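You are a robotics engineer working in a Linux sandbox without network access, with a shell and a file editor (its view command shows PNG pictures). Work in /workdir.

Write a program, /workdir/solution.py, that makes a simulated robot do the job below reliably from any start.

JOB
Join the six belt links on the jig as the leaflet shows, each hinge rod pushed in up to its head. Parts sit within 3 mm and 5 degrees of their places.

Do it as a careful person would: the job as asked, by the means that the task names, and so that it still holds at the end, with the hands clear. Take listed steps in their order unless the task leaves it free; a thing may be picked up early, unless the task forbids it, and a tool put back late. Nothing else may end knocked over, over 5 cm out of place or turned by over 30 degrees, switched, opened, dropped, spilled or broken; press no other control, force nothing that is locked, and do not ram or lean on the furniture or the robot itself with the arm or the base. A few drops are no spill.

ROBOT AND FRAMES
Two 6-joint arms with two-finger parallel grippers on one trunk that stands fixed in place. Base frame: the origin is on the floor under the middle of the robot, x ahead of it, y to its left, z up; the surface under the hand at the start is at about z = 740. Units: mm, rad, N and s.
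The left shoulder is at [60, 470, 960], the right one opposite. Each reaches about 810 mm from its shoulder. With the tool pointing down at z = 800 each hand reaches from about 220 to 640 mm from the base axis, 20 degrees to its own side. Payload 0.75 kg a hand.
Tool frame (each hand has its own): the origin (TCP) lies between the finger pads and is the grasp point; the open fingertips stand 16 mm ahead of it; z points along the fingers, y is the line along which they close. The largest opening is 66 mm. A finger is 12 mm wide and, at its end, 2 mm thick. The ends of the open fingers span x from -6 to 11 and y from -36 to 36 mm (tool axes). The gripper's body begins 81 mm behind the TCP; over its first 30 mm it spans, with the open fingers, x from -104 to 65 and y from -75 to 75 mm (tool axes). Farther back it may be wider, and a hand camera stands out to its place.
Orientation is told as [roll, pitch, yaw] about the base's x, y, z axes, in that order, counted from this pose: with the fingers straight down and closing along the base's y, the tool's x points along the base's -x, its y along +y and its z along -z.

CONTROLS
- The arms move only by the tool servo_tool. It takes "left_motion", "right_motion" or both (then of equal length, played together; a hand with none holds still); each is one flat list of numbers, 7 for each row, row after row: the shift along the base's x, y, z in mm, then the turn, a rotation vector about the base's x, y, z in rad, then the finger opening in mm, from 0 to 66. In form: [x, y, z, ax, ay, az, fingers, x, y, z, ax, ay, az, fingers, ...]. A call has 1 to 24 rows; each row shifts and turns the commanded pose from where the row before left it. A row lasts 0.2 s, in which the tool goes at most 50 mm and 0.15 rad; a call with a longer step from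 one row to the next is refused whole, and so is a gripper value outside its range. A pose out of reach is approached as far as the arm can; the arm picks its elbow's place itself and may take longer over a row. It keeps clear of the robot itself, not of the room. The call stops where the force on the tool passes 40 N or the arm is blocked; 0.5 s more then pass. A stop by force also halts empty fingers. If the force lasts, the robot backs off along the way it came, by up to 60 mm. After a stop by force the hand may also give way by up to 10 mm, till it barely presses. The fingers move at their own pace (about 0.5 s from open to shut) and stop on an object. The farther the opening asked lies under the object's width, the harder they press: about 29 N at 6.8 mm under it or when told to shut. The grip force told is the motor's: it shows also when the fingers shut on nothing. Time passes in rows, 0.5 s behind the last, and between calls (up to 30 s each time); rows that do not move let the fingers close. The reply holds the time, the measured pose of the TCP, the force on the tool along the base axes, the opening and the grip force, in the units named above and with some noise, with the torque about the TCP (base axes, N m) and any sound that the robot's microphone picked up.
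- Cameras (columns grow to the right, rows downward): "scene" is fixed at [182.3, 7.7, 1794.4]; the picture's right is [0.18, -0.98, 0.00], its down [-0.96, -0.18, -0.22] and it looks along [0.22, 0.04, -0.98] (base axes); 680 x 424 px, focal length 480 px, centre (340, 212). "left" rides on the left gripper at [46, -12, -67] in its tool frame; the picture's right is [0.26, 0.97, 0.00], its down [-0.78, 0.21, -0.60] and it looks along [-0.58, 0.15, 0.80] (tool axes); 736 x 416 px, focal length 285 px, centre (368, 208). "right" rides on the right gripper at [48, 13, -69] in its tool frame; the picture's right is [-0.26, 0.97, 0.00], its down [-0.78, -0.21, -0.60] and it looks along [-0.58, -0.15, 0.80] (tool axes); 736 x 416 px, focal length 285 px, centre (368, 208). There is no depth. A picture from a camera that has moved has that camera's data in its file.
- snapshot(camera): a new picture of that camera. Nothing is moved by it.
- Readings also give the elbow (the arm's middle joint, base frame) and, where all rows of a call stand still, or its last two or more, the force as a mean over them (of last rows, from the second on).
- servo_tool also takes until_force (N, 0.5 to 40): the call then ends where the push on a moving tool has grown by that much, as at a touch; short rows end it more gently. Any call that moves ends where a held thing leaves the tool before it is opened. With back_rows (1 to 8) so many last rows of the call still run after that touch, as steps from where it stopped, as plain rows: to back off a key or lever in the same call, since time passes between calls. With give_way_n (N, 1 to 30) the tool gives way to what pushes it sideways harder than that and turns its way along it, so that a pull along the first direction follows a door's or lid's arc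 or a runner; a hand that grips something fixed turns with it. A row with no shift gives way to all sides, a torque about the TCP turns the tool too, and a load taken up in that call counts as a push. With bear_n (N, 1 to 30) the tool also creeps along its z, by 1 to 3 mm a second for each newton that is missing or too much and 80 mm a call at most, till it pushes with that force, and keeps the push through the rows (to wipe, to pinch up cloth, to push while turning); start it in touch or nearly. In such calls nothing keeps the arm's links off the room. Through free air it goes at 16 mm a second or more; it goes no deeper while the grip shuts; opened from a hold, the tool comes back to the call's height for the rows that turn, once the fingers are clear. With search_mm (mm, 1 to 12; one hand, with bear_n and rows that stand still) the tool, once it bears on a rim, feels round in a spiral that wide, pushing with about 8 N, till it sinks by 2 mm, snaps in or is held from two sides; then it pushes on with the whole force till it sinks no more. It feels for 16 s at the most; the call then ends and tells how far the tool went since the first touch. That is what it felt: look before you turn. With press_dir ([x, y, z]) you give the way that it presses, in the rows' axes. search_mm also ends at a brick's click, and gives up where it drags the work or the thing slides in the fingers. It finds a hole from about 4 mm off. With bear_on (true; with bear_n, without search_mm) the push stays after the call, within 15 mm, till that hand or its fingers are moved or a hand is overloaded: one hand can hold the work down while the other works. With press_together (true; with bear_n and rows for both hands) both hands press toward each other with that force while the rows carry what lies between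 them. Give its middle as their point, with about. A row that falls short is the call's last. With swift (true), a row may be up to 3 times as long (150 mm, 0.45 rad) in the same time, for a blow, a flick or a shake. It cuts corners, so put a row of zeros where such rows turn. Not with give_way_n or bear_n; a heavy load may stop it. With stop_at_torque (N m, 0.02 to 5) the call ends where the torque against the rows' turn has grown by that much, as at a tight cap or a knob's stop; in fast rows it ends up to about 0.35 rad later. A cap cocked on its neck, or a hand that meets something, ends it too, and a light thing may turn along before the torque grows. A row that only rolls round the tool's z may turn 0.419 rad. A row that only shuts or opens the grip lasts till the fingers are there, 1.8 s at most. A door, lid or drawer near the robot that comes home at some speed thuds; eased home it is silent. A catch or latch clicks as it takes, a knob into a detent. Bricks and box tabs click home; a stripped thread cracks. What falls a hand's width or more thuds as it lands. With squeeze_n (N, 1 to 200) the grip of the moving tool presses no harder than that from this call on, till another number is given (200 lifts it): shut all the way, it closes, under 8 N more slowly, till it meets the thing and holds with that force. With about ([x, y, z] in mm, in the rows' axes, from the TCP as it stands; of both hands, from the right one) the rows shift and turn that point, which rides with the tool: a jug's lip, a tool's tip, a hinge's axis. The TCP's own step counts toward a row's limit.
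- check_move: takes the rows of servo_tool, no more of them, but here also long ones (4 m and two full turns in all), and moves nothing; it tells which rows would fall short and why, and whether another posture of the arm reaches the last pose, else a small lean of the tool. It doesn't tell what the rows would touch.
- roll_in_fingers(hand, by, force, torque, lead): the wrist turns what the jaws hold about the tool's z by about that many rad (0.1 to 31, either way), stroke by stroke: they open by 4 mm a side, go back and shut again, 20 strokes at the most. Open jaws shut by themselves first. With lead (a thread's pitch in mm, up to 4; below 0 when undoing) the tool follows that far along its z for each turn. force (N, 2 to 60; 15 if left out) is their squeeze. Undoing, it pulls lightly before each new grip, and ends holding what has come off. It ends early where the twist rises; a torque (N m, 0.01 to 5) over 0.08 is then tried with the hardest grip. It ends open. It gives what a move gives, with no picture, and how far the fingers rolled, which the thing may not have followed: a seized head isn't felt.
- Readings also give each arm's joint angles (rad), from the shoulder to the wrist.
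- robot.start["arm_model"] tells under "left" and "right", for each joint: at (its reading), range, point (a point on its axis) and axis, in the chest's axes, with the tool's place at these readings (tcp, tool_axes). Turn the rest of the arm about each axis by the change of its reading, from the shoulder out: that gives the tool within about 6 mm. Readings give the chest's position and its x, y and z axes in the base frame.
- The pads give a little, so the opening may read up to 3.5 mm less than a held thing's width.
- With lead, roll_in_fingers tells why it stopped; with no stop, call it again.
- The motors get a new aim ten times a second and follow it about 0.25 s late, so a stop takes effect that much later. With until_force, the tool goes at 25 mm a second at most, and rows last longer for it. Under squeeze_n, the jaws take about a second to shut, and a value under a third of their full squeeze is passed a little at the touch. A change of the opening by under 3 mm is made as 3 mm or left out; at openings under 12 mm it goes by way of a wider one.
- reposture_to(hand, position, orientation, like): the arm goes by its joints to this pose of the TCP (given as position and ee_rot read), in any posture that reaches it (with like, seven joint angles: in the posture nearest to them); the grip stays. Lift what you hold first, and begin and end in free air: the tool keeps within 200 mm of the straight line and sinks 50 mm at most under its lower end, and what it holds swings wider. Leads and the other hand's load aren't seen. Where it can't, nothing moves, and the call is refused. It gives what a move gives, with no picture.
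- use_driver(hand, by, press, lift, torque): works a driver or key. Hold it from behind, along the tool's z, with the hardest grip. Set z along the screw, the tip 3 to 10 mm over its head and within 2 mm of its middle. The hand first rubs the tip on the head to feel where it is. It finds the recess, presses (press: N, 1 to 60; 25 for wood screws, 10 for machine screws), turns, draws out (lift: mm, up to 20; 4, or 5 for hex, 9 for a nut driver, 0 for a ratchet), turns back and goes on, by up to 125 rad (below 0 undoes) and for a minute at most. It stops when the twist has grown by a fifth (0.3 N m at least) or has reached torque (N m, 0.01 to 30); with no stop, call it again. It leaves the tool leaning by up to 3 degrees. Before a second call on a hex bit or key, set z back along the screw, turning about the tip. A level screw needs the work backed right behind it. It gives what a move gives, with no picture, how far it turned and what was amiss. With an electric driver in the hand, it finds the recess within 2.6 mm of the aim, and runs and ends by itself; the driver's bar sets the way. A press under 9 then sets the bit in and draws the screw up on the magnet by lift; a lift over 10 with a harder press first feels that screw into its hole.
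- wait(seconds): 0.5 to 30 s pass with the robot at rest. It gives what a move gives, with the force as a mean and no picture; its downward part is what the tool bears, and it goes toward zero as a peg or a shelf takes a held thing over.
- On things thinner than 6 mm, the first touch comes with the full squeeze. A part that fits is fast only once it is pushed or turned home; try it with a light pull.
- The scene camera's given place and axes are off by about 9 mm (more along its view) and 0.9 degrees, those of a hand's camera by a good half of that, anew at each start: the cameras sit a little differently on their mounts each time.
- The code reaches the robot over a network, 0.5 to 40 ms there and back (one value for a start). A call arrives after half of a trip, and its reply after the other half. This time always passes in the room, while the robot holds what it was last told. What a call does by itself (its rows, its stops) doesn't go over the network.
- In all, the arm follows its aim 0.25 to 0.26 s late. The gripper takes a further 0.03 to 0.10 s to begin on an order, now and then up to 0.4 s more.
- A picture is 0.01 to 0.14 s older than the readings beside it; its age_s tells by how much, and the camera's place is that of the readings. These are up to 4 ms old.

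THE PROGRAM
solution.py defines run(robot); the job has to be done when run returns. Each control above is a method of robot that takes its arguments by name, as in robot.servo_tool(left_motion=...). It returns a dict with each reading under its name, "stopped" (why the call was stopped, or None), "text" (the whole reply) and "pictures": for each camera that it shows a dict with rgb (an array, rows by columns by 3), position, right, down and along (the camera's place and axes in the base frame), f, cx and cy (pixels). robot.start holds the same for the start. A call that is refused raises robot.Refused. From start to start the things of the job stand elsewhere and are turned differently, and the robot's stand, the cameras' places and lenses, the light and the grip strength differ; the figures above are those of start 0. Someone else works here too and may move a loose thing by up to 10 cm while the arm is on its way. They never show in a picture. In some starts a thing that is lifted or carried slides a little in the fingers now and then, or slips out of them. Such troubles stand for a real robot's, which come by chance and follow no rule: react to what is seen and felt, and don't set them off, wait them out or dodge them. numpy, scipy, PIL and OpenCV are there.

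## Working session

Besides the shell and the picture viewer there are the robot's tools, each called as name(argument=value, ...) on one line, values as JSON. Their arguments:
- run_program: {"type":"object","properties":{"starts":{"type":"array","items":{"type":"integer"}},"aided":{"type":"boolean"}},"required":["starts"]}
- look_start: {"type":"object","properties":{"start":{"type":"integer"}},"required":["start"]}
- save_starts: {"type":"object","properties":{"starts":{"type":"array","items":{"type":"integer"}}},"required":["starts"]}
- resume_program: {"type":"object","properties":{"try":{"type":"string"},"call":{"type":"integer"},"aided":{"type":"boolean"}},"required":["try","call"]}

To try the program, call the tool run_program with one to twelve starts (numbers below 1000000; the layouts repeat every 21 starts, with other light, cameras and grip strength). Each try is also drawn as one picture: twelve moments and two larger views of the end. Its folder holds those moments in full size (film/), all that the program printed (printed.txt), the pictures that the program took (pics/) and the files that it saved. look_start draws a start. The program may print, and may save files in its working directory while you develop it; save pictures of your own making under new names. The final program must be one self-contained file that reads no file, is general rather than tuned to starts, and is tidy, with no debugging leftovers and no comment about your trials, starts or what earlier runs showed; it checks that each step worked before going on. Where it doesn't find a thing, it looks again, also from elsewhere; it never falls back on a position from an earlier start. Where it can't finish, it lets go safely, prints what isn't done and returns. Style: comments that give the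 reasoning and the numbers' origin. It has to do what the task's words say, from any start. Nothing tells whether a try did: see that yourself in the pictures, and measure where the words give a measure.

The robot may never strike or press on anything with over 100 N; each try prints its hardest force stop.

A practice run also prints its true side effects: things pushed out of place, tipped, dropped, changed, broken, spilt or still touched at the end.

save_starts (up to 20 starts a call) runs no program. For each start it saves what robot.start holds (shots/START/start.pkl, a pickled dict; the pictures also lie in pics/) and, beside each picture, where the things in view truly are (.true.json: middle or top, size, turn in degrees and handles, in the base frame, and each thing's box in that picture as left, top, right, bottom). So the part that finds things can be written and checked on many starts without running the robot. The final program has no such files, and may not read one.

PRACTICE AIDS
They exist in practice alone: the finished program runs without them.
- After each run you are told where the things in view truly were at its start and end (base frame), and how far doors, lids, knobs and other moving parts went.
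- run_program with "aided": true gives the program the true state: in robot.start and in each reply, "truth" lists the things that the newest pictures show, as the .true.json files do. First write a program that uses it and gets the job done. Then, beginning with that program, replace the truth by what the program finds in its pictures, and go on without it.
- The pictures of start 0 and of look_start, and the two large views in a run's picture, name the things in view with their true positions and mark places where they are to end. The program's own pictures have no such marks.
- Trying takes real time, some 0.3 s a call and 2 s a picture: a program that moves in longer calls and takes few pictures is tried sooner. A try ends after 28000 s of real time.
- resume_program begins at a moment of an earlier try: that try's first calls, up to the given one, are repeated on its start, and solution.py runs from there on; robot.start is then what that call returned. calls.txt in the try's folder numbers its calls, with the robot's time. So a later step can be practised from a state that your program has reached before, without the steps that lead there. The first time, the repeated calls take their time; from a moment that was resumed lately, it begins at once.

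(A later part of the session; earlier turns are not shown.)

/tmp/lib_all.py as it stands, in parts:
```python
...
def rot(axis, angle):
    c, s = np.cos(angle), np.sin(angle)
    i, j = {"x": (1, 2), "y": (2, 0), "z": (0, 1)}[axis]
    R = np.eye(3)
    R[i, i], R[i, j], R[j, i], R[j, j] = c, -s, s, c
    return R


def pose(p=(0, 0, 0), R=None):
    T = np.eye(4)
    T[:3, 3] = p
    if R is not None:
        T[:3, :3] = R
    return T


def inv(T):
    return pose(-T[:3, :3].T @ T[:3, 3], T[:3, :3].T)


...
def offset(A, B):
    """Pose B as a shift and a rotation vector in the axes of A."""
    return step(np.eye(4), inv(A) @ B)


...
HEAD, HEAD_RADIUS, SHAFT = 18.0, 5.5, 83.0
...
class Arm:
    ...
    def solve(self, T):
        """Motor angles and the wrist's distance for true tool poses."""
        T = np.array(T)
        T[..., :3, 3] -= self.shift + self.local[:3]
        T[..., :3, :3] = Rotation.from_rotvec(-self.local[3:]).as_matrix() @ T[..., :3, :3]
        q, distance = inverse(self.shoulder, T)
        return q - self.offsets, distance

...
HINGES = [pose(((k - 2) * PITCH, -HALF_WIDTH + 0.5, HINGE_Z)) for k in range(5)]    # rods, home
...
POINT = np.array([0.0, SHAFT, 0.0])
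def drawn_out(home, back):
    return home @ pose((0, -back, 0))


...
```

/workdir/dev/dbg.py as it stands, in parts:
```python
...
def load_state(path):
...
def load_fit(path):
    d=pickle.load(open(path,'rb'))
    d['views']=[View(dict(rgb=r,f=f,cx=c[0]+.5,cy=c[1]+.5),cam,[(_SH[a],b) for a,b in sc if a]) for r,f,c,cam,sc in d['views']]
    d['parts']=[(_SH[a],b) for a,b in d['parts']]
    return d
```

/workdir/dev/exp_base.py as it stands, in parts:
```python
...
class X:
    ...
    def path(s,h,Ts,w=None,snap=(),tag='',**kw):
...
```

```bash
cd /workdir; cat src/80_links.py src/85_rods.py src/95_run.py; cat dev/hooks.py dev/resume_rods.py dev/dbg.py
```

```text
# ---------------------------------------------------------------- taking and setting down

def look_closely(room, pick, doubt, earlier=None):
    """Ties the hand to the part that it is about to take, which also shows that it is there.

    An earlier view, from farther off, makes the part's distance surer.
    """
    arm, thing = pick.arm, pick.thing
    view = room.view(arm, thing)
    sigma = (doubt, doubt, doubt / 2, 0.02, 1e-6 if thing.shape is ROD else 0.02, doubt / 120)
    fit = Fit([view], [thing], thing.T, sigma, search=4 if doubt > 3 else 1)
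    if fit.score < 0.45 or fit.count < 40:
        raise Mishap("the part isn't where it was")
    seen = fit.move @ thing.T
    if earlier:
        both = Fit([view, earlier], [(thing.shape, seen)], seen, sigma)
        seen = both.move @ seen if both.score > fit.score - 0.1 else seen
    # The turn on the table is the part's own; the rest is the arm's and the map's error.
    turn = rot("z", heading(seen) - heading(thing.T))
    before, thing.T = thing.T, pose(thing.T[:3, 3], turn @ thing.T[:3, :3])
    pick.tool, pick.way = thing.T @ inv(before) @ pick.tool, turn @ pick.way
    arm.correct(thing.T @ inv(seen) @ arm.tool)
    view.follow(thing.T @ inv(seen))
    return view


def check_link_in_hand(room, arm, needed=True):
    """Measures how a link sits in the fingers, where it can slide and tip but not turn."""
    view = room.view(arm)
    held = arm.tool @ arm.load.T
    for wider in (1, 2.5):
        fit = Fit([view], [(arm.load.shape, held)], arm.tool @ pose(FINGER_TIP),
                  wider * np.array((3, 1, 3, 0.02, 0.07, 0.02)), search=3)
        if fit.score > 0.45 and fit.count > 40:
            arm.load.T = inv(arm.tool) @ fit.move @ held
            view.screens.append((arm.load.shape, fit.move @ held))
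            return view
    if needed or arm.opening < 2:
        raise Mishap("the link isn't in the fingers")
    return view


def take(room, pick):
    """Grips a part and lifts it clear."""
    arm, way = pick.arm, pick.way
    room.travel(arm, shifted(pick.tool, -HOVER * way), pick.width)
    view = look_closely(room, pick, 8)
    arm.allow_for_lag()
    # 24 mm short of the hold the fingertips are still clear of the part.
    arm.approach(shifted(pick.tool, -24 * pick.way), pick.way, 3)
    look_closely(room, pick, 2, view)
    slack = (pick.width - pick.hold.thickness) / 2
    if not arm.approach(shifted(pick.tool, -24 * pick.way), pick.way, min(slack / 3, 2)):
        raise Mishap("the hand doesn't settle over the part")
    arm.go([pick.tool], pace=5)
    arm.creep(pick.tool, tolerance=2)
    arm.grip(0)
    if not arm.holds(pick.hold.thickness):
        arm.grip(pick.width)
        arm.go([shifted(pick.tool, -24 * pick.way)], pace=8)
        raise Mishap("the fingers have missed the part")
    room.forget(pick.thing)
    arm.load = Thing(pick.thing.shape, inv(pick.hold.T))
    out = shifted(arm.tool, pick.slide + 3 * UP)
    if pick.slide.any():
        arm.creep(out)
    arm.go([arm.raised(out, 25)], pace=8)
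    if not arm.holds(pick.hold.thickness):
        raise Mishap("the part hasn't come up with the fingers")


def let_go(arm):
    """Opens the fingers and takes them straight up."""
    arm.grip(OPENING)
    arm.load = None
    arm.go([arm.raised(arm.true_pose(arm.goal), HOVER)], pace=10)


def set_on_table(room, arm, place):
    room.travel(arm, shifted(place @ inv(arm.load.T), 35 * UP))
    view = None if arm.load.shape is ROD else check_link_in_hand(room, arm, needed=False)
    room.sight_jig(arm, view)
    tool = place @ inv(arm.load.T)
    arm.allow_for_lag()
    arm.approach(shifted(tool, 15 * UP), -UP, 3)
    # The soft joints make 2 mm too deep a light push; a deep hold lets a rod fall the rest.
    tool = shifted(tool, UP * max(TABLE - apply(tool, finger_skin(arm.opening))[:, 2].min(), 0))
    arm.go([shifted(tool, -2 * UP)], pace=4)
    let_go(arm)


def lower_into_slot(room, arm, seat):
    """Lowers the held link onto its teeth; tells whether it went all the way down.

    Its knuckles pass those of its neighbour with 2 mm to spare, from 14 mm over the plate on.
    """
    for height, tolerance in ((30, 2.5), (18, 2.0), (18, 0.9)):
        if height < 30:
            room.sight_jig(arm, check_link_in_hand(room, arm), doubt=(1, 0.005))
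        tool, middle = seat @ inv(arm.load.T), arm.load.T[:3, 3]
        arm.approach(shifted(tool, height * UP), -UP, tolerance, middle)
    arm.go([shifted(tool, -1.5 * UP)], pace=3)
    if arm.miss(tool, middle)[2] > -2:
        return True
    arm.go([shifted(tool, 40 * UP)], pace=8)
    return False


def seat_link(room, arm):
    """Sets the held link into the next slot, and checks that it lies there."""
    seat = room.jig.T @ SLOTS[len(room.belt)]
    link = Thing(arm.load.shape, seat)
    # From right over the slot the camera sees little of the jig, so it first looks from the front.
    for back, up in ((55, 35), (35, 45), (75, 60), (15, 45)):
        stand = seat @ pose((0, -back, up)) @ inv(arm.load.T)
        if np.isfinite(arm.strain(stand)) and room.room_for(
                arm, stand, arm.opening, room.things(), arm.load) > 12:
            room.travel(arm, stand)
            if room.sight_jig(arm, check_link_in_hand(room, arm)):
                break
    else:
        raise Mishap("the jig doesn't show past the link")
    room.travel(arm, shifted(seat @ inv(arm.load.T), 45 * UP))
    arm.allow_for_lag()
    if not any(lower_into_slot(room, arm, seat) for _ in range(4)):
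        raise Mishap("the link doesn't go down onto its teeth")
    let_go(arm)
    room.links.append(link)
    view = room.view(arm)
    room.sight_jig(arm, view, doubt=(1, 0.005))
    view.screens.remove(link)
    fit = Fit([view], [link], seat, (2, 2, 2, 0.04, 0.04, 0.04), search=2)
    off = offset(seat, fit.move @ seat)
    if fit.score < 0.45 or norm(off[:3]) > 3.5 or norm(off[3:]) > 0.06:
        raise Mishap("the link lies askew on the jig")
    room.links.remove(link)
    room.belt.append(link)


def move_a_link(room, planner):
    pick, place = planner.next_link_move()
    if pick is None:
        raise Mishap(f"no {BELT[len(room.belt)]} link is to be had")
    planner.failed.append(pick.tool)
    take(room, pick)
    check_link_in_hand(room, pick.arm)
    planner.failed.pop()
    if place is None:
        seat_link(room, pick.arm)
    else:
        set_on_table(room, pick.arm, place)


# ---------------------------------------------------------------- rods

POINT = np.array([0.0, SHAFT, 0.0])


def drawn_out(home, back):
    return home @ pose((0, -back, 0))


def post_watcher(room, planner, watcher, home, busy=()):
    """Brings a hand to where its camera sees the mouth of a hinge, clear of the parts busy."""
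    for T in planner.lookouts(watcher, apply(home, (0, -25, 0)), list(busy))[:3]:
        room.travel(watcher, T, OPEN)
        if room.sight_jig(watcher):
            return
    raise Mishap("the hinge can't be watched")


def check_rod_in_hand(room, arm, loose=1.0):
    """Measures the held rod with both cameras; its own sees it only between the fingers."""
    own = room.view(arm)
    room.sight_jig(arm, own, (0.7, 0.003))
    views = [room.view(room.other(arm)), own]
    if not room.sight_jig(room.other(arm), views[0], (1, 0.005)):
        raise Mishap("the belt has been disturbed")
    held = arm.tool @ arm.load.T
    for view in views:
        view.screens += [room.jig] + room.belt
    for wider in (loose, 3):
        # Between the pads it can slide and tip, but hardly turn aside.
        fit = Fit(views, [(ROD, held)], held @ pose((0, -HEAD / 2, 0)),
                  wider * np.array((0.7, 2.5, 1.5, 0.04, 1e-6, 0.012)), search=3)
        if fit.score > 0.55 and fit.count > 30:
            arm.load.T = inv(arm.tool) @ fit.move @ held
            return
    raise Mishap("the rod isn't in the fingers")


def start_rod(room, arm, home):
    """Lines the rod up and puts its point into the first knuckle; tells whether it went in.

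    The point finds the countersunk hole from 2.7 mm off.
    """
    def tool(back):
        return drawn_out(home, back) @ inv(arm.load.T)

    for tolerance in (1.5, 0.7, 0.7, 0.7, 0.7):
        arm.approach(tool(SHAFT + 6), home[:3, 1], tolerance, apply(arm.load.T, POINT))
        check_rod_in_hand(room, arm)
        off = offset(drawn_out(home, 6), arm.tool @ arm.load.T @ pose(POINT))
        if norm(off[[0, 2]]) < 1 and norm(off[[3, 5]]) < 0.025:
            break
    arm.go([tool(SHAFT - 9)], pace=3)
    check_rod_in_hand(room, arm)
    off = offset(home, arm.tool @ arm.load.T @ pose(POINT))
    if off[1] > 5 and norm(off[[0, 2]]) < 2:
        return True
    arm.go([shifted(arm.true_pose(arm.goal), -30 * home[:3, 1])], pace=6)
    return False


def thread(room, planner, arm, hinge, home):
    """Puts the held rod into a hinge, as far as the hand can take it, and lets go."""
    def tool(back):
        return drawn_out(home, back) @ inv(arm.load.T)

    busy = [(GRIPPER, T) for T in (tool(SHAFT + 30), tool(60), tool(0), arm.tool,
                                   shifted(tool(SHAFT + 30), 40 * UP))]
    post_watcher(room, planner, room.other(arm), home, busy + fingers(tool(SHAFT + 30), OPENING))
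    # On the hinge's axis the fingers hide most of the belt from their camera; not so higher up.
    room.travel(arm, arm.raised(tool(SHAFT + 30), 40))
    room.sight_jig(arm)
    room.travel(arm, tool(SHAFT + 30))
    arm.allow_for_lag()
    check_rod_in_hand(room, arm, loose=2)
    if not any(start_rod(room, arm, home) for _ in range(3)):
        raise Mishap("the rod doesn't go into its hinge")
    room.hinged[hinge] = rod = Thing(ROD, drawn_out(home, SHAFT - 9))
    try:
        for back in (SHAFT - 22, SHAFT - 36, SHAFT - THREADED, 20, 8, 0):
            if back < SHAFT - THREADED and (np.isinf(arm.strain(tool(back - 4), spare=0.3))
                                            or room.room_for(arm, tool(back), arm.opening,
                                                             room.things(rod)) < 0.5):
                break
            # The soft joints make 3 mm too far a push of some 5 N on the head.
            arm.go([tool(back or -3)], pace=3)
            rod.T = drawn_out(home, back)
            if norm(arm.miss(tool(back), arm.load.T[:3, 3])) > 5:
                break
    finally:
        arm.grip(OPENING)
        arm.load = None
        arm.go([shifted(arm.true_pose(arm.goal), -30 * home[:3, 1] + 10 * UP)], pace=8)
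    check_hinge(room, room.other(arm), hinge)


def check_hinge(room, watcher, hinge):
    """Notes whether a rod is in this hinge, and how far it stands out."""
    home = room.jig.T @ HINGES[hinge]
    view = room.view(watcher, room.hinged[hinge])
    if not room.sight_jig(watcher, view, (1, 0.005)):
        raise Mishap("the belt has been disturbed")
    view.screens += [room.jig] + room.belt
    best = (0, None)
    for back in range(0, 80, 13):
        T = drawn_out(home, back)
        fit = Fit([view], [(ROD, T)], T @ pose((0, back, 0)), (0.5, 6, 0.5, 0.03, 1e-6, 0.03), 1)
        head = view.project(apply(fit.move @ T, [(0, y, 0) for y in (-15, -9, -3)]))[0]
        u, v = np.clip(head, 0, view.size - 1).astype(int).T
        # A part of the shaft fits anywhere, so the more of the rod is explained, the better.
        if view.paint("orange")[v, u].mean() > 0.4 and fit.count * (fit.score - 0.5) > best[0]:
            best = (fit.count * (fit.score - 0.5), fit.move @ T)
    if best[1] is None:
        del room.hinged[hinge]
        raise Mishap("the rod has fallen out of its hinge")
    room.hinged[hinge].T = best[1]
    if offset(home, best[1])[1] > -1.2:
        room.closed.add(hinge)


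def push_home(room, planner, hinge):
    """Pushes a rod that stands out with the shut fingertips, and looks at it again."""
    rod = room.hinged[hinge]
    back = max(-offset(room.jig.T @ HINGES[hinge], rod.T)[1], 0)
    runs = planner.runs(hinge, ROD_PUSHES, (back + 35, 0), 0)
    if not runs:
        raise Mishap("no hand reaches the rod's head")
    _, arm, hold, home = runs[0]
    tools = [drawn_out(home, b) @ hold.T for b in (back + 35, back, 0)]
    post_watcher(room, planner, room.other(arm), home,
                 [(GRIPPER, T) for T in tools + [shifted(tools[0], 40 * UP)]])
    check_hinge(room, room.other(arm), hinge)
    if hinge in room.closed:
        return
    back = max(-offset(home, rod.T)[1], 0)
    room.travel(arm, arm.raised(drawn_out(home, back + 35) @ hold.T, 40), 0)
    if not room.sight_jig(arm):
        raise Mishap("the belt doesn't show from before it")
    room.travel(arm, drawn_out(home, back + 35) @ hold.T)
    arm.allow_for_lag()
    arm.approach(drawn_out(home, back + 8) @ hold.T, home[:3, 1], 1.2)
    arm.go([drawn_out(home, -5) @ hold.T], pace=3)
    rod.T = home
    arm.go([drawn_out(home, 35) @ hold.T], pace=8, width=0)
    check_hinge(room, room.other(arm), hinge)


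def move_a_rod(room, planner):
    hinge = min(set(range(len(HINGES))) - room.closed)
    if hinge in room.hinged:
        return push_home(room, planner, hinge)
    pick, home, place = planner.next_rod_move(hinge)
    if pick is None:
        raise Mishap("no rod is to be had")
    planner.failed.append(pick.tool)
    take(room, pick)
    planner.failed.pop()
    if place is None:
        thread(room, planner, pick.arm, hinge, home)
    else:
        set_on_table(room, pick.arm, place)


# ---------------------------------------------------------------- the job

PATIENCE = 7       # moves in a row that may pass without a link seated or a rod home


def free_the_hands(room, planner):
    """After a mishap: sets down what a hand still holds, and draws the fingers back."""
    for arm in room.arms:
        arm.pause()
        if arm.load and arm.opening < 2:
            room.lost.append(Thing(arm.load.shape, arm.tool @ arm.load.T))
            arm.load = None
        room.withdraw(arm)
        if arm.load:
            places = planner.places_for(arm)
            if not places:
                raise Mishap("there is no room to set the part down")
            set_on_table(room, arm, places[room.mishaps % len(places)])


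def get_ready(room):
    """Ties the cameras to the hands and the hands to the table, as far as that isn't done."""
    for arm in room.arms:
        if arm.mount is None:
            room.calibrate(arm)
    room.survey()
    for arm in room.arms:
        if not arm.sightings:
            room.get_bearings(arm)
            room.survey()


def work(room, planner):
    """One move at a time, each planned on a new look at the table."""
    idle, upset = 0, False
    while idle < PATIENCE:
        done = len(room.belt) + len(room.closed)
        try:
            if upset:
                free_the_hands(room, planner)
            upset = False
            get_ready(room)
            if len(room.closed) == len(HINGES):
                return
            (move_a_link if len(room.belt) < len(BELT) else move_a_rod)(room, planner)
        except (Mishap, room.robot.Refused) as mishap:
            print("Mishap:", mishap)
            room.mishaps, upset = room.mishaps + 1, True
        idle = 0 if len(room.belt) + len(room.closed) > done else idle + 1


def run(robot):
    room = Room(robot)
    work(room, Planner(room))
    print("links", len(room.belt), "rods", len(room.closed))


# ================= development hooks
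import pickle as _pk, time as _time, sys as _sys, os as _os, traceback as _tb
from PIL import Image as _Im, ImageDraw as _ID
np.set_printoptions(precision=1, suppress=True, linewidth=200)
_D = dict(n=0, calls=0, t=0.0, truth={}, room=None, fits=0, pic=0)
_LOG = open('log.txt', 'w')
def _log(*a): print(f"[{_D['calls']}|{_D['t']:.0f}]", *a, flush=True, file=_LOG)
def _f6(x): return f"{np.round(x[:3],1)}{np.round(np.degrees(x[3:]),1)}"
class _Robot:
    def __init__(s, r): s.r = r; s.start = r.start; s.Refused = r.Refused
    def __getattr__(s, k):
        def f(**kw):
            rep = getattr(s.r, k)(**kw); _D['calls'] += 1; _D['t'] = rep.get('t', _D['t'])
            if k == 'snapshot': _D['pic'] += 1
            for x in rep.get('truth') or []: _D['truth'][x['name']] = x
            _D['last_truth'] = rep.get('truth') or _D.get('last_truth')
            if rep.get('stopped'): _log('STOPPED', rep['stopped'])
            if 'out of reach' in rep['text'] or 'sound' in rep['text'].lower() and 'sound: none' not in rep['text'].lower():
                _log('TEXT', [l for l in rep['text'].split('\n') if 'reach' in l or 'ound' in l])
            return rep
        return f
def _overlay(view, parts, name, text):
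    P, T = view.outline(parts); s = 2
    im = _Im.fromarray(view.rgb.astype('u1')).resize(tuple(int(v) for v in view.size * s), _Im.BICUBIC); d = _ID.Draw(im)
    if len(P):
        uv = view.project(P)[0]; gap, st = view.nearest_edges(uv, view.normals(P, T), 2)
        for p, e, w in zip((uv + .5) * s, gap, st): d.rectangle([p[0] - 1, p[1] - 1, p[0], p[1]], fill='cyan' if w < view.faint else 'lime' if abs(e) < .8 else 'red')
    im = im.rotate(180); _ID.Draw(im).text((2, 2), text, fill='magenta'); im.save(name, quality=88)
_fit0 = Fit.__init__
def _fit(s, views, parts, pivot, sigma, search=0):
    _fit0(s, views, parts, pivot, sigma, search)
    who = _sys._getframe(1).f_code.co_name
    if who == 'settle': return
    _D['fits'] += 1
    text = f"fit{_D['fits']} {who} sc {s.score:.2f} n {s.count} mv {_f6(offset(pivot, s.move @ pivot))} sd {_f6(np.sqrt(np.diag(s.spread)))}"
    _log('   ', text)
    for k, v in enumerate(views):
        _overlay(v, [(sh, s.move @ T) for sh, T in parts], f"f{_D['fits']:03d}{'abc'[k]}.jpg", text)
    if SAVE_FITS:
        def name(sh): return next((k for k, v in _SH.items() if v is sh), None)
        _pk.dump(dict(who=who, views=[(v.rgb.astype('u1'), v.f, v.centre, v.camera, [(name(a), b) for a, b in v.screens]) for v in views],
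                      parts=[(name(a), b) for a, b in parts], pivot=pivot, sigma=sigma, search=search, move=s.move), open(f"f{_D['fits']:03d}.pkl", 'wb'))
Fit.__init__ = _fit
_SH = dict(JIG=JIG, ROD=ROD, LEAFLET=LEAFLET, REST=REST, GRIPPER=GRIPPER, **LINKS, **{f'F{k}': v for k, v in FINGERS.items()}, **{f'S{k}': v for k, v in FINGER_SHADES.items()})
SAVE_FITS = True
_app0 = Arm.approach
def _app(s, T, way, tolerance, point=FINGER_TIP, *a, **k):
    c = _D['calls']; ok = _app0(s, T, way, tolerance, point, *a, **k)
    _log(f"    approach {s.hand} ok={ok} n={_D['calls']-c} miss {s.miss(T, point)} turn {np.degrees(step(s.tool, T)[3:])} lag {s.lag*1000} F {s.force}")
    return ok
Arm.approach = _app
_grip0 = Arm.grip
def _grip(s, width, *a, **k):
    m = s.miss(s.true_pose(s.goal), FINGER_TIP); _grip0(s, width, *a, **k); _log(f"    grip {s.hand} {width} -> {s.opening} miss before {m} F {s.force}")
Arm.grip = _grip
class _P(_pk.Pickler):
    def persistent_id(s, o):
        if isinstance(o, _Robot): return 'robot'
        if isinstance(o, Shape): return next(k for k, v in _SH.items() if v is o)
def _save(room, tag):
    def d(o):
        if isinstance(o, Thing): return ('T', next(k for k, v in _SH.items() if v is o.shape), o.T)
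        if isinstance(o, Arm): return ('A', {k: d(v) for k, v in vars(o).items() if k != 'robot'})
        if isinstance(o, list): return [d(v) for v in o]
        if isinstance(o, dict): return {k: d(v) for k, v in o.items()}
        return o
    _pk.dump({k: d(v) for k, v in vars(room).items() if k != 'robot'}, open(f"state_{_D['calls']}.pkl", 'wb'))
def _load(robot, path):
    def u(o):
        if isinstance(o, tuple) and isinstance(o[0], str) and o[0] == 'T': return Thing(_SH[o[1]], o[2])
        if isinstance(o, tuple) and isinstance(o[0], str) and o[0] == 'A':
            a = Arm.__new__(Arm); vars(a).update({k: u(v) for k, v in o[1].items()}); a.robot = robot; return a
        if isinstance(o, list): return [u(v) for v in o]
        if isinstance(o, dict): return {k: u(v) for k, v in o.items()}
        return o
    room = Room.__new__(Room); vars(room).update(u(_pk.loads(path) if isinstance(path, bytes) else _pk.load(open(path, 'rb')))); room.robot = robot
    return room
_sur0 = Room.survey
def _sur(s, *a, **k):
    r = _sur0(s, *a, **k); _D['room'] = s; _save(s, '')
    _log('SURVEY belt', len(s.belt), 'hinged', list(s.hinged), 'links', [(l.shape.colour[0], *l.T[:2, 3].round().astype(int).tolist()) for l in s.links], 'rods', len(s.rods))
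    return r
Room.survey = _sur
_take0 = take
def take(room, p, *a, **k):
    _log(f"TAKE {p.thing.shape.colour} {p.arm.hand} cost {p.cost:.1f} at {p.thing.T[:3,3]} lean {np.degrees(np.arccos(-p.tool[2,2])):.0f} tip {apply(p.hold.T,FINGER_TIP)} w {p.width} slide {p.slide} way {p.way}")
    return _take0(room, p, *a, **k)
_learn0 = Arm.learn
def _learn(s, true):
    _learn0(s, true); _log(f"      learn {s.hand} n={len(s.sightings)} off {s.offsets*1000} shift {s.shift} local {_f6(s.local)}")
Arm.learn = _learn
_mis0 = Mishap.__init__
def _mis(s, *a): _mis0(s, *a); _D['room'] and _save(_D['room'], ''); _log('MISHAP', *a, [f.name for f in _tb.extract_stack()[-6:-1]])
Mishap.__init__ = _mis
_run0 = run
def run(robot):
    t = _time.time(); r = _Robot(robot)
    try: globals().get('dev_run', _run0)(r)
    finally: _log('END real', round(_time.time() - t), 'cpu', round(_time.process_time()), 'pics', _D['pic'])
def dev_run(robot):
    import glob
    path = max(glob.glob('/workdir/runs/%s/state_*.pkl' % TRY), key=lambda p: int(p.split('_')[-1][:-4])) if STATE is None else '/workdir/runs/%s/state_%d.pkl' % (TRY, STATE)
    room = _load(robot, path); planner = Planner(room); _D['room'] = room
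    for k in range(COUNT):
        room.survey()
        move_a_rod(room, planner)
    room.survey()
import sys,glob,pickle,time
import numpy as np
np.set_printoptions(precision=2,suppress=True,linewidth=220)
def lib():
    g={}
    src=''.join(open(f).read() for f in sorted(glob.glob('/workdir/src/*.py')))
    open('/tmp/lib_all.py','w').write(src)
    exec(compile(src,'/tmp/lib_all.py','exec'),g); return g
globals().update({k:v for k,v in lib().items() if not k.startswith('__')})
from PIL import Image,ImageDraw
def overlay(view,parts,s=2,pad=15,full=False,text='',flip=True):
    P,T=view.outline(parts); uv=view.project(P)[0]
    if len(P)==0: full=True
    a=np.zeros(2,int) if full else np.maximum(uv.min(0)-pad,0).astype(int); b=view.size if full else np.minimum(uv.max(0)+pad,view.size).astype(int)
    im=Image.fromarray(view.rgb[a[1]:b[1],a[0]:b[0]].astype('u1')); im=im.resize((int(im.width*s),int(im.height*s)),Image.BICUBIC); d=ImageDraw.Draw(im)
    if len(P):
        gap,st=view.nearest_edges(uv,view.normals(P,T),2)
        for p,e,w in zip((uv-a+.5)*s,gap,st): d.rectangle([p[0]-(s>1.5),p[1]-(s>1.5),p[0],p[1]],fill='cyan' if w<view.faint else 'lime' if abs(e)<.8 else 'red')
    if flip: im=im.rotate(180)
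    ImageDraw.Draw(im).text((2,2),text,fill='magenta'); return im
def sheet(ims,out='/workdir/my/a.png',maxw=1600):
    W=Image.new('RGB',(maxw,6000));x=y=hh=mx=0
    for im in ims:
        if x+im.width>maxw and x: x=0;y+=hh;hh=0
        W.paste(im,(x,y));x+=im.width;hh=max(hh,im.height);mx=max(mx,x)
    W.crop((0,0,mx,y+hh)).save(out)
R0=np.diag([-1.,1,-1])
def readpose(r,h): return pose(r[h+'_position'],Rotation.from_euler('xyz',r[h+'_ee_rot']).as_matrix()@R0)
def survey(i): return pickle.load(open(glob.glob(f'/workdir/runs/00[56]_start{i}/log.pkl')[0],'rb'))
_SH = dict(JIG=JIG, ROD=ROD, LEAFLET=LEAFLET, REST=REST, GRIPPER=GRIPPER, **LINKS, **{f'F{k}': v for k, v in FINGERS.items()}, **{f'S{k}': v for k, v in FINGER_SHADES.items()})
def load_state(path):
    def u(o):
        if isinstance(o, tuple) and isinstance(o[0], str) and o[0] == 'T': return Thing(_SH[o[1]], o[2])
        if isinstance(o, tuple) and isinstance(o[0], str) and o[0] == 'A':
            a = Arm.__new__(Arm); vars(a).update({k: u(v) for k, v in o[1].items()}); a.robot = None; return a
        if isinstance(o, list): return [u(v) for v in o]
        if isinstance(o, dict): return {k: u(v) for k, v in o.items()}
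        return o
    room = Room.__new__(Room); vars(room).update(u(pickle.load(open(path, 'rb')))); room.robot = None
    return room
def load_fit(path):
    d=pickle.load(open(path,'rb'))
    d['views']=[View(dict(rgb=r,f=f,cx=c[0]+.5,cy=c[1]+.5),cam,[(_SH[a],b) for a,b in sc if a]) for r,f,c,cam,sc in d['views']]
    d['parts']=[(_SH[a],b) for a,b in d['parts']]
    return d
```

View /workdir/start0/pics/000_scene.png

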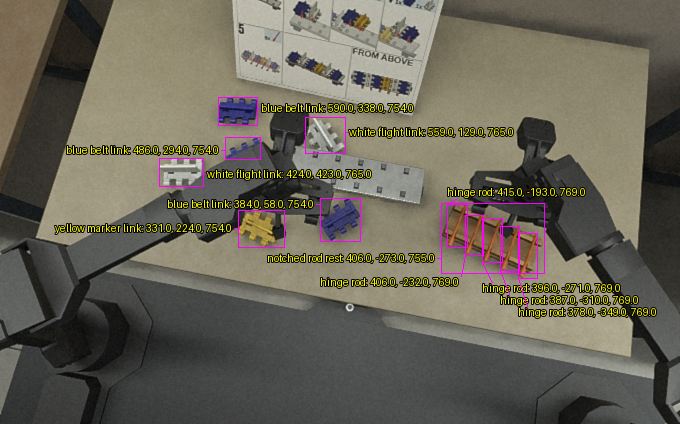

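```bash
cd /workdir; ls runs | tail -30; ls runs/017_start17 | grep -v '^f[0-9]' | head -50; for s in 6 17 26 31; do echo == $s; grep -E "MISHAP|SURVEY|TAKE|END" runs/017_start$s/log.txt | tail -22 | cut -c1-200; done; cat dev/plan_test.py
```

```text
011_start1
011_start4
011_start9
012_start0
012_start1
012_start16
012_start3
012_start7
012_start9
013_start0
014_start1
014_start10
014_start19
014_start2
014_start5
014_start7
015_start0
016_start0
017_start11
017_start12
017_start13
017_start14
017_start15
017_start17
017_start18
017_start26
017_start31
017_start37
017_start6
017_start8
calls.txt
film
film.png
log.txt
pics
printed.txt
solution.py
state_118.pkl
state_12.pkl
state_158.pkl
state_196.pkl
state_238.pkl
state_26.pkl
state_283.pkl
state_309.pkl
state_336.pkl
state_351.pkl
state_367.pkl
state_380.pkl
state_395.pkl
state_42.pkl
state_423.pkl
state_436.pkl
state_450.pkl
state_464.pkl
state_80.pkl
== 6
[114|278] SURVEY belt 1 hinged [] links [('b', 647, 416), ('b', 657, 303), ('y', 520, 515), ('w', 364, 402), ('w', 580, 234)] rods 5
[114|278] TAKE white left cost 0.1 at [580.1 233.6 740. ] lean 28 tip [ 0.   8.  35.3] w 22.0 slide [0. 0. 0.] way [-0. -0. -1.]
[158|363] SURVEY belt 2 hinged [] links [('b', 647, 416), ('b', 657, 303), ('y', 520, 515), ('w', 364, 402)] rods 5
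[158|363] TAKE blue left cost 0.3 at [656.8 302.6 740. ] lean 35 tip [ 0.   8.  20.9] w 22.0 slide [0. 0. 0.] way [-0. -0. -1.]
[201|453] SURVEY belt 3 hinged [] links [('b', 647, 416), ('y', 520, 515), ('w', 364, 402)] rods 5
[201|453] TAKE yellow left cost 0.1 at [520.4 514.8 740. ] lean 28 tip [ 0.   8.  20.3] w 22.0 slide [0. 0. 0.] way [-0. -0. -1.]
[242|536] SURVEY belt 4 hinged [] links [('b', 647, 416), ('w', 364, 402)] rods 5
[242|536] TAKE white left cost 0.1 at [364.  402.1 740. ] lean 28 tip [ 0.   8.  35.3] w 22.0 slide [0. 0. 0.] way [-0. -0. -1.]
[293|635] SURVEY belt 5 hinged [] links [('b', 647, 416)] rods 5
[293|635] TAKE blue left cost 2.3 at [646.9 416.2 740. ] lean 20 tip [-27.    7.1   4.7] w 22.0 slide [0. 0. 0.] way [-0. -0. -1.]
[318|687] SURVEY belt 5 hinged [] links [('b', 604, 306)] rods 5
[318|687] TAKE blue left cost 0.5 at [603.9 305.7 740. ] lean 46 tip [ 0.   8.  21.6] w 22.0 slide [0. 0. 0.] way [-0. -0. -1.]
[358|767] SURVEY belt 6 hinged [] links [] rods 5
[358|767] TAKE orange left cost 0.8 at [298.5 -76.1 769. ] lean 20 tip [ 0.  -7.7 -5. ] w 22.0 slide [0. 0. 0.] way [-0. -0. -1.]
[378|820] MISHAP the left hand finds no free way ['run', 'work', 'move_a_rod', 'thread', 'travel']
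[380|823] MISHAP the left hand finds no free way ['run', 'work', 'free_the_hands', 'set_on_table', 'travel']
[382|827] MISHAP the left hand finds no free way ['run', 'work', 'free_the_hands', 'set_on_table', 'travel']
[383|829] MISHAP the left hand finds no free way ['run', 'work', 'free_the_hands', 'set_on_table', 'travel']
[384|831] MISHAP the left hand finds no free way ['run', 'work', 'free_the_hands', 'set_on_table', 'travel']
[385|832] MISHAP the left hand finds no free way ['run', 'work', 'free_the_hands', 'set_on_table', 'travel']
[386|834] MISHAP the left hand finds no free way ['run', 'work', 'free_the_hands', 'set_on_table', 'travel']
[386|834] END real 955 cpu 105 pics 74
== 17
[196|436] TAKE white left cost 0.1 at [474.4 473.9 740. ] lean 28 tip [ 0.   8.  35.3] w 22.0 slide [0. 0. 0.] way [-0. -0. -1.]
[238|528] SURVEY belt 5 hinged [] links [('b', 599, 522)] rods 5
[238|528] TAKE blue left cost 0.9 at [599.1 521.9 740. ] lean 20 tip [  0.  -14.   19.7] w 22.0 slide [0. 0. 0.] way [-0. -0. -1.]
[283|624] SURVEY belt 6 hinged [] links [] rods 5
[283|624] TAKE orange right cost 0.7 at [ 443.  -323.1  769. ] lean 10 tip [ 0.  -7.9 -5. ] w 22.0 slide [0. 0. 0.] way [-0. -0. -1.]
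[309|687] SURVEY belt 6 hinged [] links [] rods 4
[309|687] TAKE orange right cost 1.0 at [ 439.1 -283.   769. ] lean 20 tip [ 0.  -7.7 -5. ] w 19.0 slide [0. 0. 0.] way [-0. -0. -1.]
[336|751] SURVEY belt 6 hinged [] links [] rods 4
[336|751] TAKE orange left cost 1.0 at [362.2 -43.5 745.5] lean 8 tip [ 0.  -7.9 -5. ] w 22.0 slide [0. 0. 0.] way [-0. -0. -1.]
[351|787] MISHAP the hinge can't be watched ['run', 'work', 'move_a_rod', 'thread', 'post_watcher']
[367|821] SURVEY belt 6 hinged [] links [] rods 4
[367|821] TAKE orange left cost 0.7 at [362.1 -37.  745.5] lean 8 tip [ 0.  -7.9 -5. ] w 22.0 slide [0. 0. 0.] way [-0. -0. -1.]
[380|853] MISHAP the hinge can't be watched ['run', 'work', 'move_a_rod', 'thread', 'post_watcher']
[395|887] SURVEY belt 6 hinged [] links [] rods 4
[395|887] TAKE orange right cost 0.9 at [ 435.3 -243.8  769. ] lean 20 tip [ 0.  -7.7 -5. ] w 22.0 slide [0. 0. 0.] way [-0. -0. -1.]
[423|954] SURVEY belt 6 hinged [] links [] rods 5
[423|954] TAKE orange left cost 0.7 at [365.5  40.3 745.5] lean 8 tip [ 0.  -7.9 -5. ] w 22.0 slide [0. 0. 0.] way [-0. -0. -1.]
[436|986] MISHAP the hinge can't be watched ['run', 'work', 'move_a_rod', 'thread', 'post_watcher']
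[450|1018] SURVEY belt 6 hinged [] links [] rods 5
[450|1018] TAKE orange left cost 0.7 at [340.4  86.2 745.5] lean 8 tip [ 0.  -7.9 -5. ] w 22.0 slide [0. 0. 0.] way [-0. -0. -1.]
[464|1052] MISHAP the hinge can't be watched ['run', 'work', 'move_a_rod', 'thread', 'post_watcher']
[464|1052] END real 1149 cpu 117 pics 85
== 26
[261|586] TAKE white right cost 1.0 at [438.8  90.9 740. ] lean 46 tip [ 0.   0.  36.6] w 22.0 slide [0. 0. 0.] way [-0. -0. -1.]
[303|676] SURVEY belt 5 hinged [] links [('b', 737, 375)] rods 5
[303|676] TAKE blue left cost 2.4 at [737.2 374.8 740. ] lean 35 tip [-27.    7.1   5.9] w 22.0 slide [0. 0. 0.] way [-0. -0. -1.]
[333|744] SURVEY belt 5 hinged [] links [('b', 460, -7)] rods 5
[333|744] TAKE blue right cost 0.4 at [459.6  -7.4 740. ] lean 41 tip [ 0.   0.  21.3] w 22.0 slide [0. 0. 0.] way [-0. -0. -1.]
[377|838] SURVEY belt 6 hinged [] links [] rods 5
[377|838] TAKE orange right cost 0.6 at [ 422.4 -232.3  769. ] lean 20 tip [ 0.  -7.7 -5. ] w 19.0 slide [0. 0. 0.] way [-0. -0. -1.]
[404|900] SURVEY belt 6 hinged [] links [] rods 4
[404|900] TAKE orange right cost 0.9 at [ 430.9 -272.   769. ] lean 20 tip [ 0.  -7.7 -5. ] w 19.0 slide [0. 0. 0.] way [-0. -0. -1.]
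[430|960] SURVEY belt 6 hinged [] links [] rods 3
[430|960] TAKE orange right cost 1.5 at [ 439.4 -311.2  769. ] lean 20 tip [ 0.  -7.7 -5. ] w 22.0 slide [0. 0. 0.] way [-0. -0. -1.]
[455|1017] SURVEY belt 6 hinged [] links [] rods 3
[455|1017] TAKE orange right cost 1.7 at [ 448.1 -350.5  769. ] lean 20 tip [ 0.  -7.7 -5. ] w 22.0 slide [0. 0. 0.] way [-0. -0. -1.]
[479|1074] SURVEY belt 6 hinged [] links [] rods 4
[479|1074] TAKE orange left cost 0.7 at [392.   44.7 745.5] lean 8 tip [ 0.  -7.9 -5. ] w 22.0 slide [0. 0. 0.] way [-0. -0. -1.]
[496|1107] MISHAP the fingers have missed the part ['run', 'work', 'move_a_rod', 'take', 'take']
[503|1126] SURVEY belt 6 hinged [] links [] rods 4
[503|1126] TAKE orange left cost 1.0 at [391.5  45.6 745.5] lean 18 tip [ 0.  -7.7 -2.8] w 22.0 slide [0. 0. 0.] way [-0. -0. -1.]
[518|1161] MISHAP the hinge can't be watched ['run', 'work', 'move_a_rod', 'thread', 'post_watcher']
[533|1193] SURVEY belt 6 hinged [] links [] rods 4
[533|1193] TAKE orange left cost 0.7 at [384.1  87.2 745.5] lean 8 tip [ 0.  -7.9 -5. ] w 22.0 slide [0. 0. 0.] way [-0. -0. -1.]
[588|1279] END real 1387 cpu 134 pics 110
== 31
[278|611] SURVEY belt 5 hinged [] links [('b', 518, 87)] rods 5
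[278|611] TAKE blue left cost 2.9 at [518.3  86.9 740. ] lean 28 tip [-27.    7.1   5.3] w 22.0 slide [-20.    0.2   0. ] way [-0. -0. -1.]
[311|681] SURVEY belt 5 hinged [] links [('b', 485, 16)] rods 5
[311|681] TAKE blue right cost 0.4 at [485.   15.7 740. ] lean 41 tip [ 0.   0.  21.3] w 22.0 slide [0. 0. 0.] way [-0. -0. -1.]
[358|776] SURVEY belt 6 hinged [] links [] rods 5
[358|776] TAKE orange right cost 0.2 at [340.8 -77.2 769. ] lean 20 tip [ 0.  -7.7 -5. ] w 19.0 slide [0. 0. 0.] way [-0. -0. -1.]
[385|840] SURVEY belt 6 hinged [] links [] rods 4
[385|840] TAKE orange right cost 0.3 at [ 348.2 -119.1  769. ] lean 20 tip [ 0.  -7.7 -5. ] w 19.0 slide [0. 0. 0.] way [-0. -0. -1.]
[416|907] SURVEY belt 6 hinged [] links [] rods 4
[416|907] TAKE orange left cost 0.8 at [405.7  18.  745.5] lean 8 tip [ 0.  -7.9 -5. ] w 22.0 slide [0. 0. 0.] way [-0. -0. -1.]
[430|941] MISHAP the hinge can't be watched ['run', 'work', 'move_a_rod', 'thread', 'post_watcher']
[445|975] SURVEY belt 6 hinged [] links [] rods 4
[445|975] TAKE orange right cost 1.0 at [ 356.6 -158.7  769. ] lean 20 tip [ 0.  -7.7 -5. ] w 22.0 slide [0. 0. 0.] way [-0. -0. -1.]
[470|1032] SURVEY belt 6 hinged [] links [] rods 4
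[470|1032] TAKE orange left cost 1.1 at [428.4  18.  745.5] lean 8 tip [ 0.  -7.9 -5. ] w 22.0 slide [0. 0. 0.] way [-0. -0. -1.]
[488|1071] MISHAP the hinge can't be watched ['run', 'work', 'move_a_rod', 'thread', 'post_watcher']
[503|1103] SURVEY belt 6 hinged [] links [] rods 4
[503|1103] TAKE orange left cost 0.7 at [413.7  40.8 745.5] lean 8 tip [ 0.  -7.9 -5. ] w 22.0 slide [0. 0. 0.] way [-0. -0. -1.]
[521|1141] MISHAP the hinge can't be watched ['run', 'work', 'move_a_rod', 'thread', 'post_watcher']
[536|1176] SURVEY belt 6 hinged [] links [] rods 3
[536|1176] TAKE orange right cost 0.8 at [ 364.7 -197.9  769. ] lean 20 tip [ 0.  -7.7 -5. ] w 19.0 slide [0. 0. 0.] way [-0. -0. -1.]
[560|1226] END real 1326 cpu 130 pics 96
import sys,os; sys.path.insert(0,'dev')
from dbg import *
S=pickle.load(open('my/layouts.pkl','rb'))
class Fake: start=survey(0)[0]
def mk(i):
    s=S[i]; room=Room(Fake)
    for a in room.arms: a.shift=np.r_[-s['shift'],0]
    room.jig=Thing(JIG,s['jig']); room.leaflet=[Thing(LEAFLET,s['leaflet'])]; room.rest=[Thing(REST,s['rest'])]; room.table=s['table']
    room.links=[Thing(LINKS[c],T) for c in s['links'] for T in s['links'][c]]; room.rods=[Thing(ROD,T) for T in s['rods']]
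    room.jig.T=room.jig.T.copy(); room.jig.T[2,3]=JIG_Z
    seed=int(os.environ.get('SEED',0))
    if seed:
        rng=np.random.default_rng(seed*100+i)
        for l in room.links: l.T=l.T@twist(np.r_[rng.normal(size=2)*2.5,0,0,0,rng.normal()*.04])
        for a in room.arms: a.shift=a.shift+rng.normal(size=3)*(4,4,2); a.offsets=rng.normal(size=6)*(.012,.012,.012,.035,.035,.035)
    for a in room.arms:
        a.angles=a.goal=a.solve(pose(a.shoulder+a.shift+(100,a.side*270,40),leaning(a.side*1.2,0)))[0]
    return room
def desc(p):
    lean=np.degrees(np.arccos(-p.tool[2,2]))
    return f'{p.thing.shape.colour[0]}{p.arm.hand[0].upper()}{p.cost:.1f} l{lean:.0f} '+('K' if p.hold.thickness>12 else 'T' if p.hold in TILTING_HOLDS else 'o')+f'{apply(p.hold.T,FINGER_TIP)[1]:.0f}'+(f' w{p.width:.0f}' if p.width!=22 else '')+(f' sl{norm(p.slide):.0f}' if p.slide.any() else '')+(' ax' if p.way[2]>-.999 else '')
def setarm(a,T): a.angles=a.goal=a.solve(T)[0]
if __name__=='__main__':
  for i in map(int,sys.argv[1:]) if sys.argv[1:] else range(20):
    room=mk(i); P=Planner(room); t0=time.time(); out=f'{i}:'
    for n in range(14):
        if len(room.belt)==6: break
        p,place=P.next_link_move()
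        if p is None: out+=' STUCK'; break
        out+=' | '+desc(p); a=p.arm; q0=a.angles
        if room.route(a,shifted(p.tool,-HOVER*p.way),66) is None: out+=' NOWAY1'
        room.links.remove(p.thing); setarm(a,shifted(p.tool,p.slide+20*UP)); a.load=Thing(p.thing.shape,inv(p.hold.T))
        T=room.jig.T@SLOTS[len(room.belt)] if place is None else place
        r=room.route(a,shifted(T@p.hold.T,40*UP),5)
        out+=' NOWAY2' if r is None else f' h{max(apply(x@a.load.T,(0,0,0))[2] for x in r[1])-TABLE:.0f}'
        a.load=None; a.angles=a.goal=q0
        if place is None: p.thing.T=T; room.belt.append(p.thing)
        else: p.thing.T=place; room.links.append(p.thing); out+=f' >{(place[:2,3]-room.jig.T[:2,3]).round().astype(int).tolist()}'
    print(out,f'{time.time()-t0:.0f}s',flush=True)
```

```bash
cd /workdir; grep -n "MISHAP" runs/017_start14/log.txt | cut -c1-150; n=$(grep -n "doesn't go into" runs/017_start14/log.txt | head -1 | cut -d: -f1); sed -n "$((n-62)),$((n))p" runs/017_start14/log.txt | grep -v "learn\|sight_jig" | cut -c1-210; head -c 1500 runs/017_start14/calls.txt
```

```text
445:[674|1401] MISHAP the rod doesn't go into its hinge ['run', 'run', 'work', 'move_a_rod', 'thread']
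[598|1290] SURVEY belt 6 hinged [0, 1, 2, 3] links [] rods 1
[598|1290] TAKE orange right cost 2.3 at [ 424.4 -274.7  769. ] lean 41 tip [ 0.  -6.8 -5. ] w 22.0 slide [0. 0. 0.] way [-0. -0. -1.]
[603|1308]     fit214 look_closely sc 0.78 n 120 mv [ 0.8 -0.4  3.3][-0.9  0.  -0.9] sd [0.2 1.3 1.2][0.4 0.  0.1]
[604|1310]     approach right ok=True n=1 miss [2.  1.1 0. ] turn [ 0.1 -0.4 -0.1] lag [  2.3  55.9 -20.3 -37.2   0.8  50. ] F [0.3 0.  2.5]
[606|1311]     fit215 look_closely sc 0.80 n 118 mv [-0.7 -1.3  0.1][0.3 0.  0. ] sd [0.1 1.  0.5][0.2 0.  0.1]
[606|1311]     fit216 look_closely sc 0.65 n 237 mv [ 0.3  1.  -0.6][ 0.1  0.  -0.1] sd [0.1 0.5 0.4][0.2 0.  0.1]
[608|1317]     approach right ok=True n=2 miss [ 0.4 -0.4  0.7] turn [-0.1 -0.1 -0. ] lag [ -2.4  66.9 -29.9 -52.    2.   68.5] F [0.5 0.7 1.9]
[613|1322]     grip right 0 -> 9.5 miss before [ 1.1 -0.   1.7] F [-1.9 -2.5  2.2]
[627|1348]     fit221 check_rod_in_hand sc 0.88 n 147 mv [ 0.4  2.1 -1.6][-0.  -0.  -1.1] sd [0.3 0.2 0.2][0.4 0.  0.4]
[631|1358]     approach right ok=True n=4 miss [-0.6 -0.7 -0.6] turn [-0.1  0.3 -0.2] lag [ -3.1  41.6 -41.   -1.3  -4.2  12. ] F [-2.3 -6.1  1.8]
[635|1361]     fit224 check_rod_in_hand sc 0.89 n 144 mv [ 0.1 -0.1  0.6][ 0.3 -0.   0.4] sd [0.2 0.2 0.2][0.3 0.  0.4]
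[636|1364]     approach right ok=True n=1 miss [-0.7 -0.2 -0. ] turn [ 0.1  0.2 -0.1] lag [ -3.1  41.6 -41.   -1.3  -4.2  12. ] F [-3.  -5.4  2.4]
[640|1366]     fit227 check_rod_in_hand sc 0.90 n 144 mv [-0.2  0.1  0.4][-0.3 -0.  -0. ] sd [0.2 0.2 0.2][0.4 0.  0.4]
[645|1370]     fit230 check_rod_in_hand sc 0.90 n 139 mv [-0.1 -0.3  0.3][ 0.3 -0.   0. ] sd [0.2 0.3 0.2][0.4 0.  0.4]
[647|1374]     approach right ok=True n=1 miss [-1.1 -0.9 -0.2] turn [ 0.2  0.2 -0.1] lag [ -3.1  41.6 -41.   -1.3  -4.2  12. ] F [-1.9 -5.8  2.5]
[651|1376]     fit233 check_rod_in_hand sc 0.90 n 143 mv [ 0.1  0.2 -0.2][-0.2 -0.  -0.2] sd [0.2 0.3 0.2][0.3 0.  0.4]
[656|1380]     fit236 check_rod_in_hand sc 0.92 n 139 mv [-0.1  0.   0. ][ 0.2 -0.   0. ] sd [0.2 0.3 0.2][0.3 0.  0.4]
[658|1384]     approach right ok=True n=1 miss [ 0.  -0.3 -1.3] turn [-0.1  0.1 -0.1] lag [ -3.1  41.6 -41.   -1.3  -4.2  12. ] F [-2.2 -6.4  3.4]
[662|1386]     fit239 check_rod_in_hand sc 0.87 n 146 mv [ 0.3  0.1 -0.6][ 0.  -0.  -0.1] sd [0.2 0.2 0.2][0.3 0.  0.4]
[664|1392]     approach right ok=True n=2 miss [0.6 0.3 0.6] turn [-0.2 -0.   0. ] lag [ -3.9  38.6 -37.    1.   -6.8  13.7] F [-2.2 -5.7  1.8]
[668|1394]     fit242 check_rod_in_hand sc 0.90 n 144 mv [ 0.1  0.  -0.2][-0.1 -0.  -0. ] sd [0.2 0.2 0.2][0.3 0.  0.3]
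[673|1399]     fit245 check_rod_in_hand sc 0.90 n 139 mv [-0.4 -0.2  0.8][-0.  -0.   0.1] sd [0.2 0.3 0.2][0.4 0.  0.4]
[674|1401] MISHAP the rod doesn't go into its hinge ['run', 'run', 'work', 'move_a_rod', 'thread']
1 4.2 s servo_tool
2 5.2 s wait
3 5.3 s snapshot
4 10.9 s servo_tool
5 13.2 s servo_tool
6 14.3 s wait
7 14.3 s snapshot
8 20.0 s servo_tool
9 23.1 s servo_tool
10 28.5 s servo_tool
11 31.7 s servo_tool
12 31.7 s snapshot
13 42.6 s servo_tool
14 48.0 s servo_tool
15 50.7 s servo_tool
16 51.7 s wait
17 51.8 s snapshot
18 54.9 s servo_tool
19 55.9 s wait
20 55.9 s snapshot
21 60.6 s servo_tool
22 61.7 s wait
23 61.7 s snapshot
24 67.5 s servo_tool
25 72.8 s servo_tool
26 73.9 s servo_tool
27 74.0 s snapshot
28 84.0 s servo_tool
29 89.3 s servo_tool
30 93.7 s servo_tool
31 94.7 s wait
32 94.8 s snapshot
33 98.7 s servo_tool
34 99.7 s wait
35 99.7 s snapshot
36 103.6 s servo_tool
37 104.7 s wait
38 104.7 s snapshot
39 110.5 s servo_tool
40 115.8 s servo_tool
41 118.4 s servo_tool
42 118.4 s snapshot
43 131.0 s servo_tool
44 134.2 s servo_tool
45 135.2 s wait
46 135.2 s snapshot
47 137.7 s servo_tool
48 138.8 s wait
49 138.8 s snapshot
50 141.4 s servo_tool
51 143.0 s servo_tool
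52 143.7 s servo_tool
53 144.4 s servo_tool
54 145.2 s servo_tool
55 146.9 s servo_tool
56 148.3 s servo_tool
57 149.3 s wait
58 149.3 s snapshot
59 155.0 s servo_tool
60 160.3 s servo_tool
61 161.4 s servo_tool
62 162.5 s wait
63 162.5 s snapshot
64 164.3 s servo_tool
65 166.5 s servo_tool
66 167.5 s wait
67 167.6 s snapshot
68 170.2 s servo_tool
69 172.7 s servo_tool
70 173.8 s wait
71 173.8 s snapshot
72 176.4 s servo_tool
73 178.4 s servo_tool
74 180.6 s servo_tool
75 182.3 s servo_tool
76 183.3 s wait
```

```bash
cd /workdir; cat > /tmp/a.py <<'E'
import sys; sys.path.insert(0,'dev')
from dbg import *
np.set_printoptions(precision=1)
room=load_state('runs/017_start14/state_674.pkl'); a=room.arms[1]
home=room.jig.T@HINGES[4]
for n in (221,224,227,230,233,236,239,242,245):
    d=load_fit(f'runs/017_start14/f{n}.pkl'); tool=d['views'][1].camera@inv(a.mount)
    q,dist=a.solve(tool); rod=d['move']@d['parts'][0][1]
    o=offset(home,rod@pose(POINT))
    print(n,'q',(q*1000).round(),'dist',dist.round(),'point',o[:3],np.degrees(o[3:]))
for back in (SHAFT+30,SHAFT+6,SHAFT-9,SHAFT-22,SHAFT-50):
    for roll in (0,.25,.5):
        h=home@pose(R=rot('y',roll))
        q,dist=a.solve(drawn_out(h,back)@inv(a.load.T)); print(back,roll,(q*1000).round(),dist.round())
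E
python /tmp/a.py
```

```text
221 q [ 1302.   671.  1688. -1016.   862.  2032.] dist 447.0 point [  4.2 -26.2  -3.4] [ 1.5 -0.2 -2. ]
224 q [ 1248.   658.  1675. -1006.   809.  1945.] dist 449.0 point [-1.3 -5.5  1.3] [0.6 0.1 0.5]
227 q [1246.  662. 1665. -990.  816. 1933.] dist 451.0 point [-0.8 -5.1  0.1] [-0.1 -0.   0. ]
230 q [1234.  675. 1643. -987.  803. 1910.] dist 456.0 point [-6.6  0.6 -0.6] [0.1 0.2 0.7]
233 q [1246.  666. 1660. -988.  818. 1928.] dist 452.0 point [-0.8 -4.7 -0.2] [ 0.1 -0.2 -0.1]
236 q [1232.  674. 1649. -990.  797. 1914.] dist 454.0 point [-5.3  0.9 -2.1] [-0.   0.2  0.6]
239 q [1246.  659. 1669. -991.  810. 1933.] dist 450.0 point [-1.1 -5.7  0.4] [0.2 0.1 0.1]
242 q [1246.  656. 1677. -991.  806. 1939.] dist 449.0 point [ 0.6 -6.7 -0.8] [-0.1  0.3 -0. ]
245 q [1232.  671. 1647. -983.  797. 1909.] dist 455.0 point [-5.7  0.8 -1.5] [-0.4  0.4  0.5]
113.0 0 [1298.  643. 1706. -987.  832. 1982.] 443.0
113.0 0.25 [ 1270.   571.  1882. -1272.   618.  2402.] 405.0
113.0 0.5 [ 1240.   542.  2031. -1803.   521.  3057.] 370.0
89.0 0 [1246.  659. 1671. -991.  811. 1935.] 450.0
89.0 0.25 [ 1215.   587.  1848. -1275.   589.  2354.] 412.0
89.0 0.5 [ 1180.   558.  1996. -1834.   484.  3034.] 378.0
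74.0 0 [1215.  671. 1647. -990.  799. 1903.] 455.0
74.0 0.25 [ 1181.   599.  1823. -1273.   571.  2320.] 418.0
74.0 0.5 [ 1144.   569.  1970. -1848.   460.  3017.] 384.0
61.0 0 [1188.  683. 1623. -988.  789. 1874.] 460.0
61.0 0.25 [ 1153.   610.  1799. -1267.   557.  2288.] 423.0
61.0 0.5 [ 1113.   579.  1947. -1857.   440.  2999.] 390.0
33.0 0 [1133.  711. 1566. -977.  771. 1807.] 471.0
33.0 0.25 [ 1094.   637.  1743. -1244.   528.  2211.] 435.0
33.0 0.5 [ 1051.   605.  1889. -1865.   395.  2952.] 403.0
```

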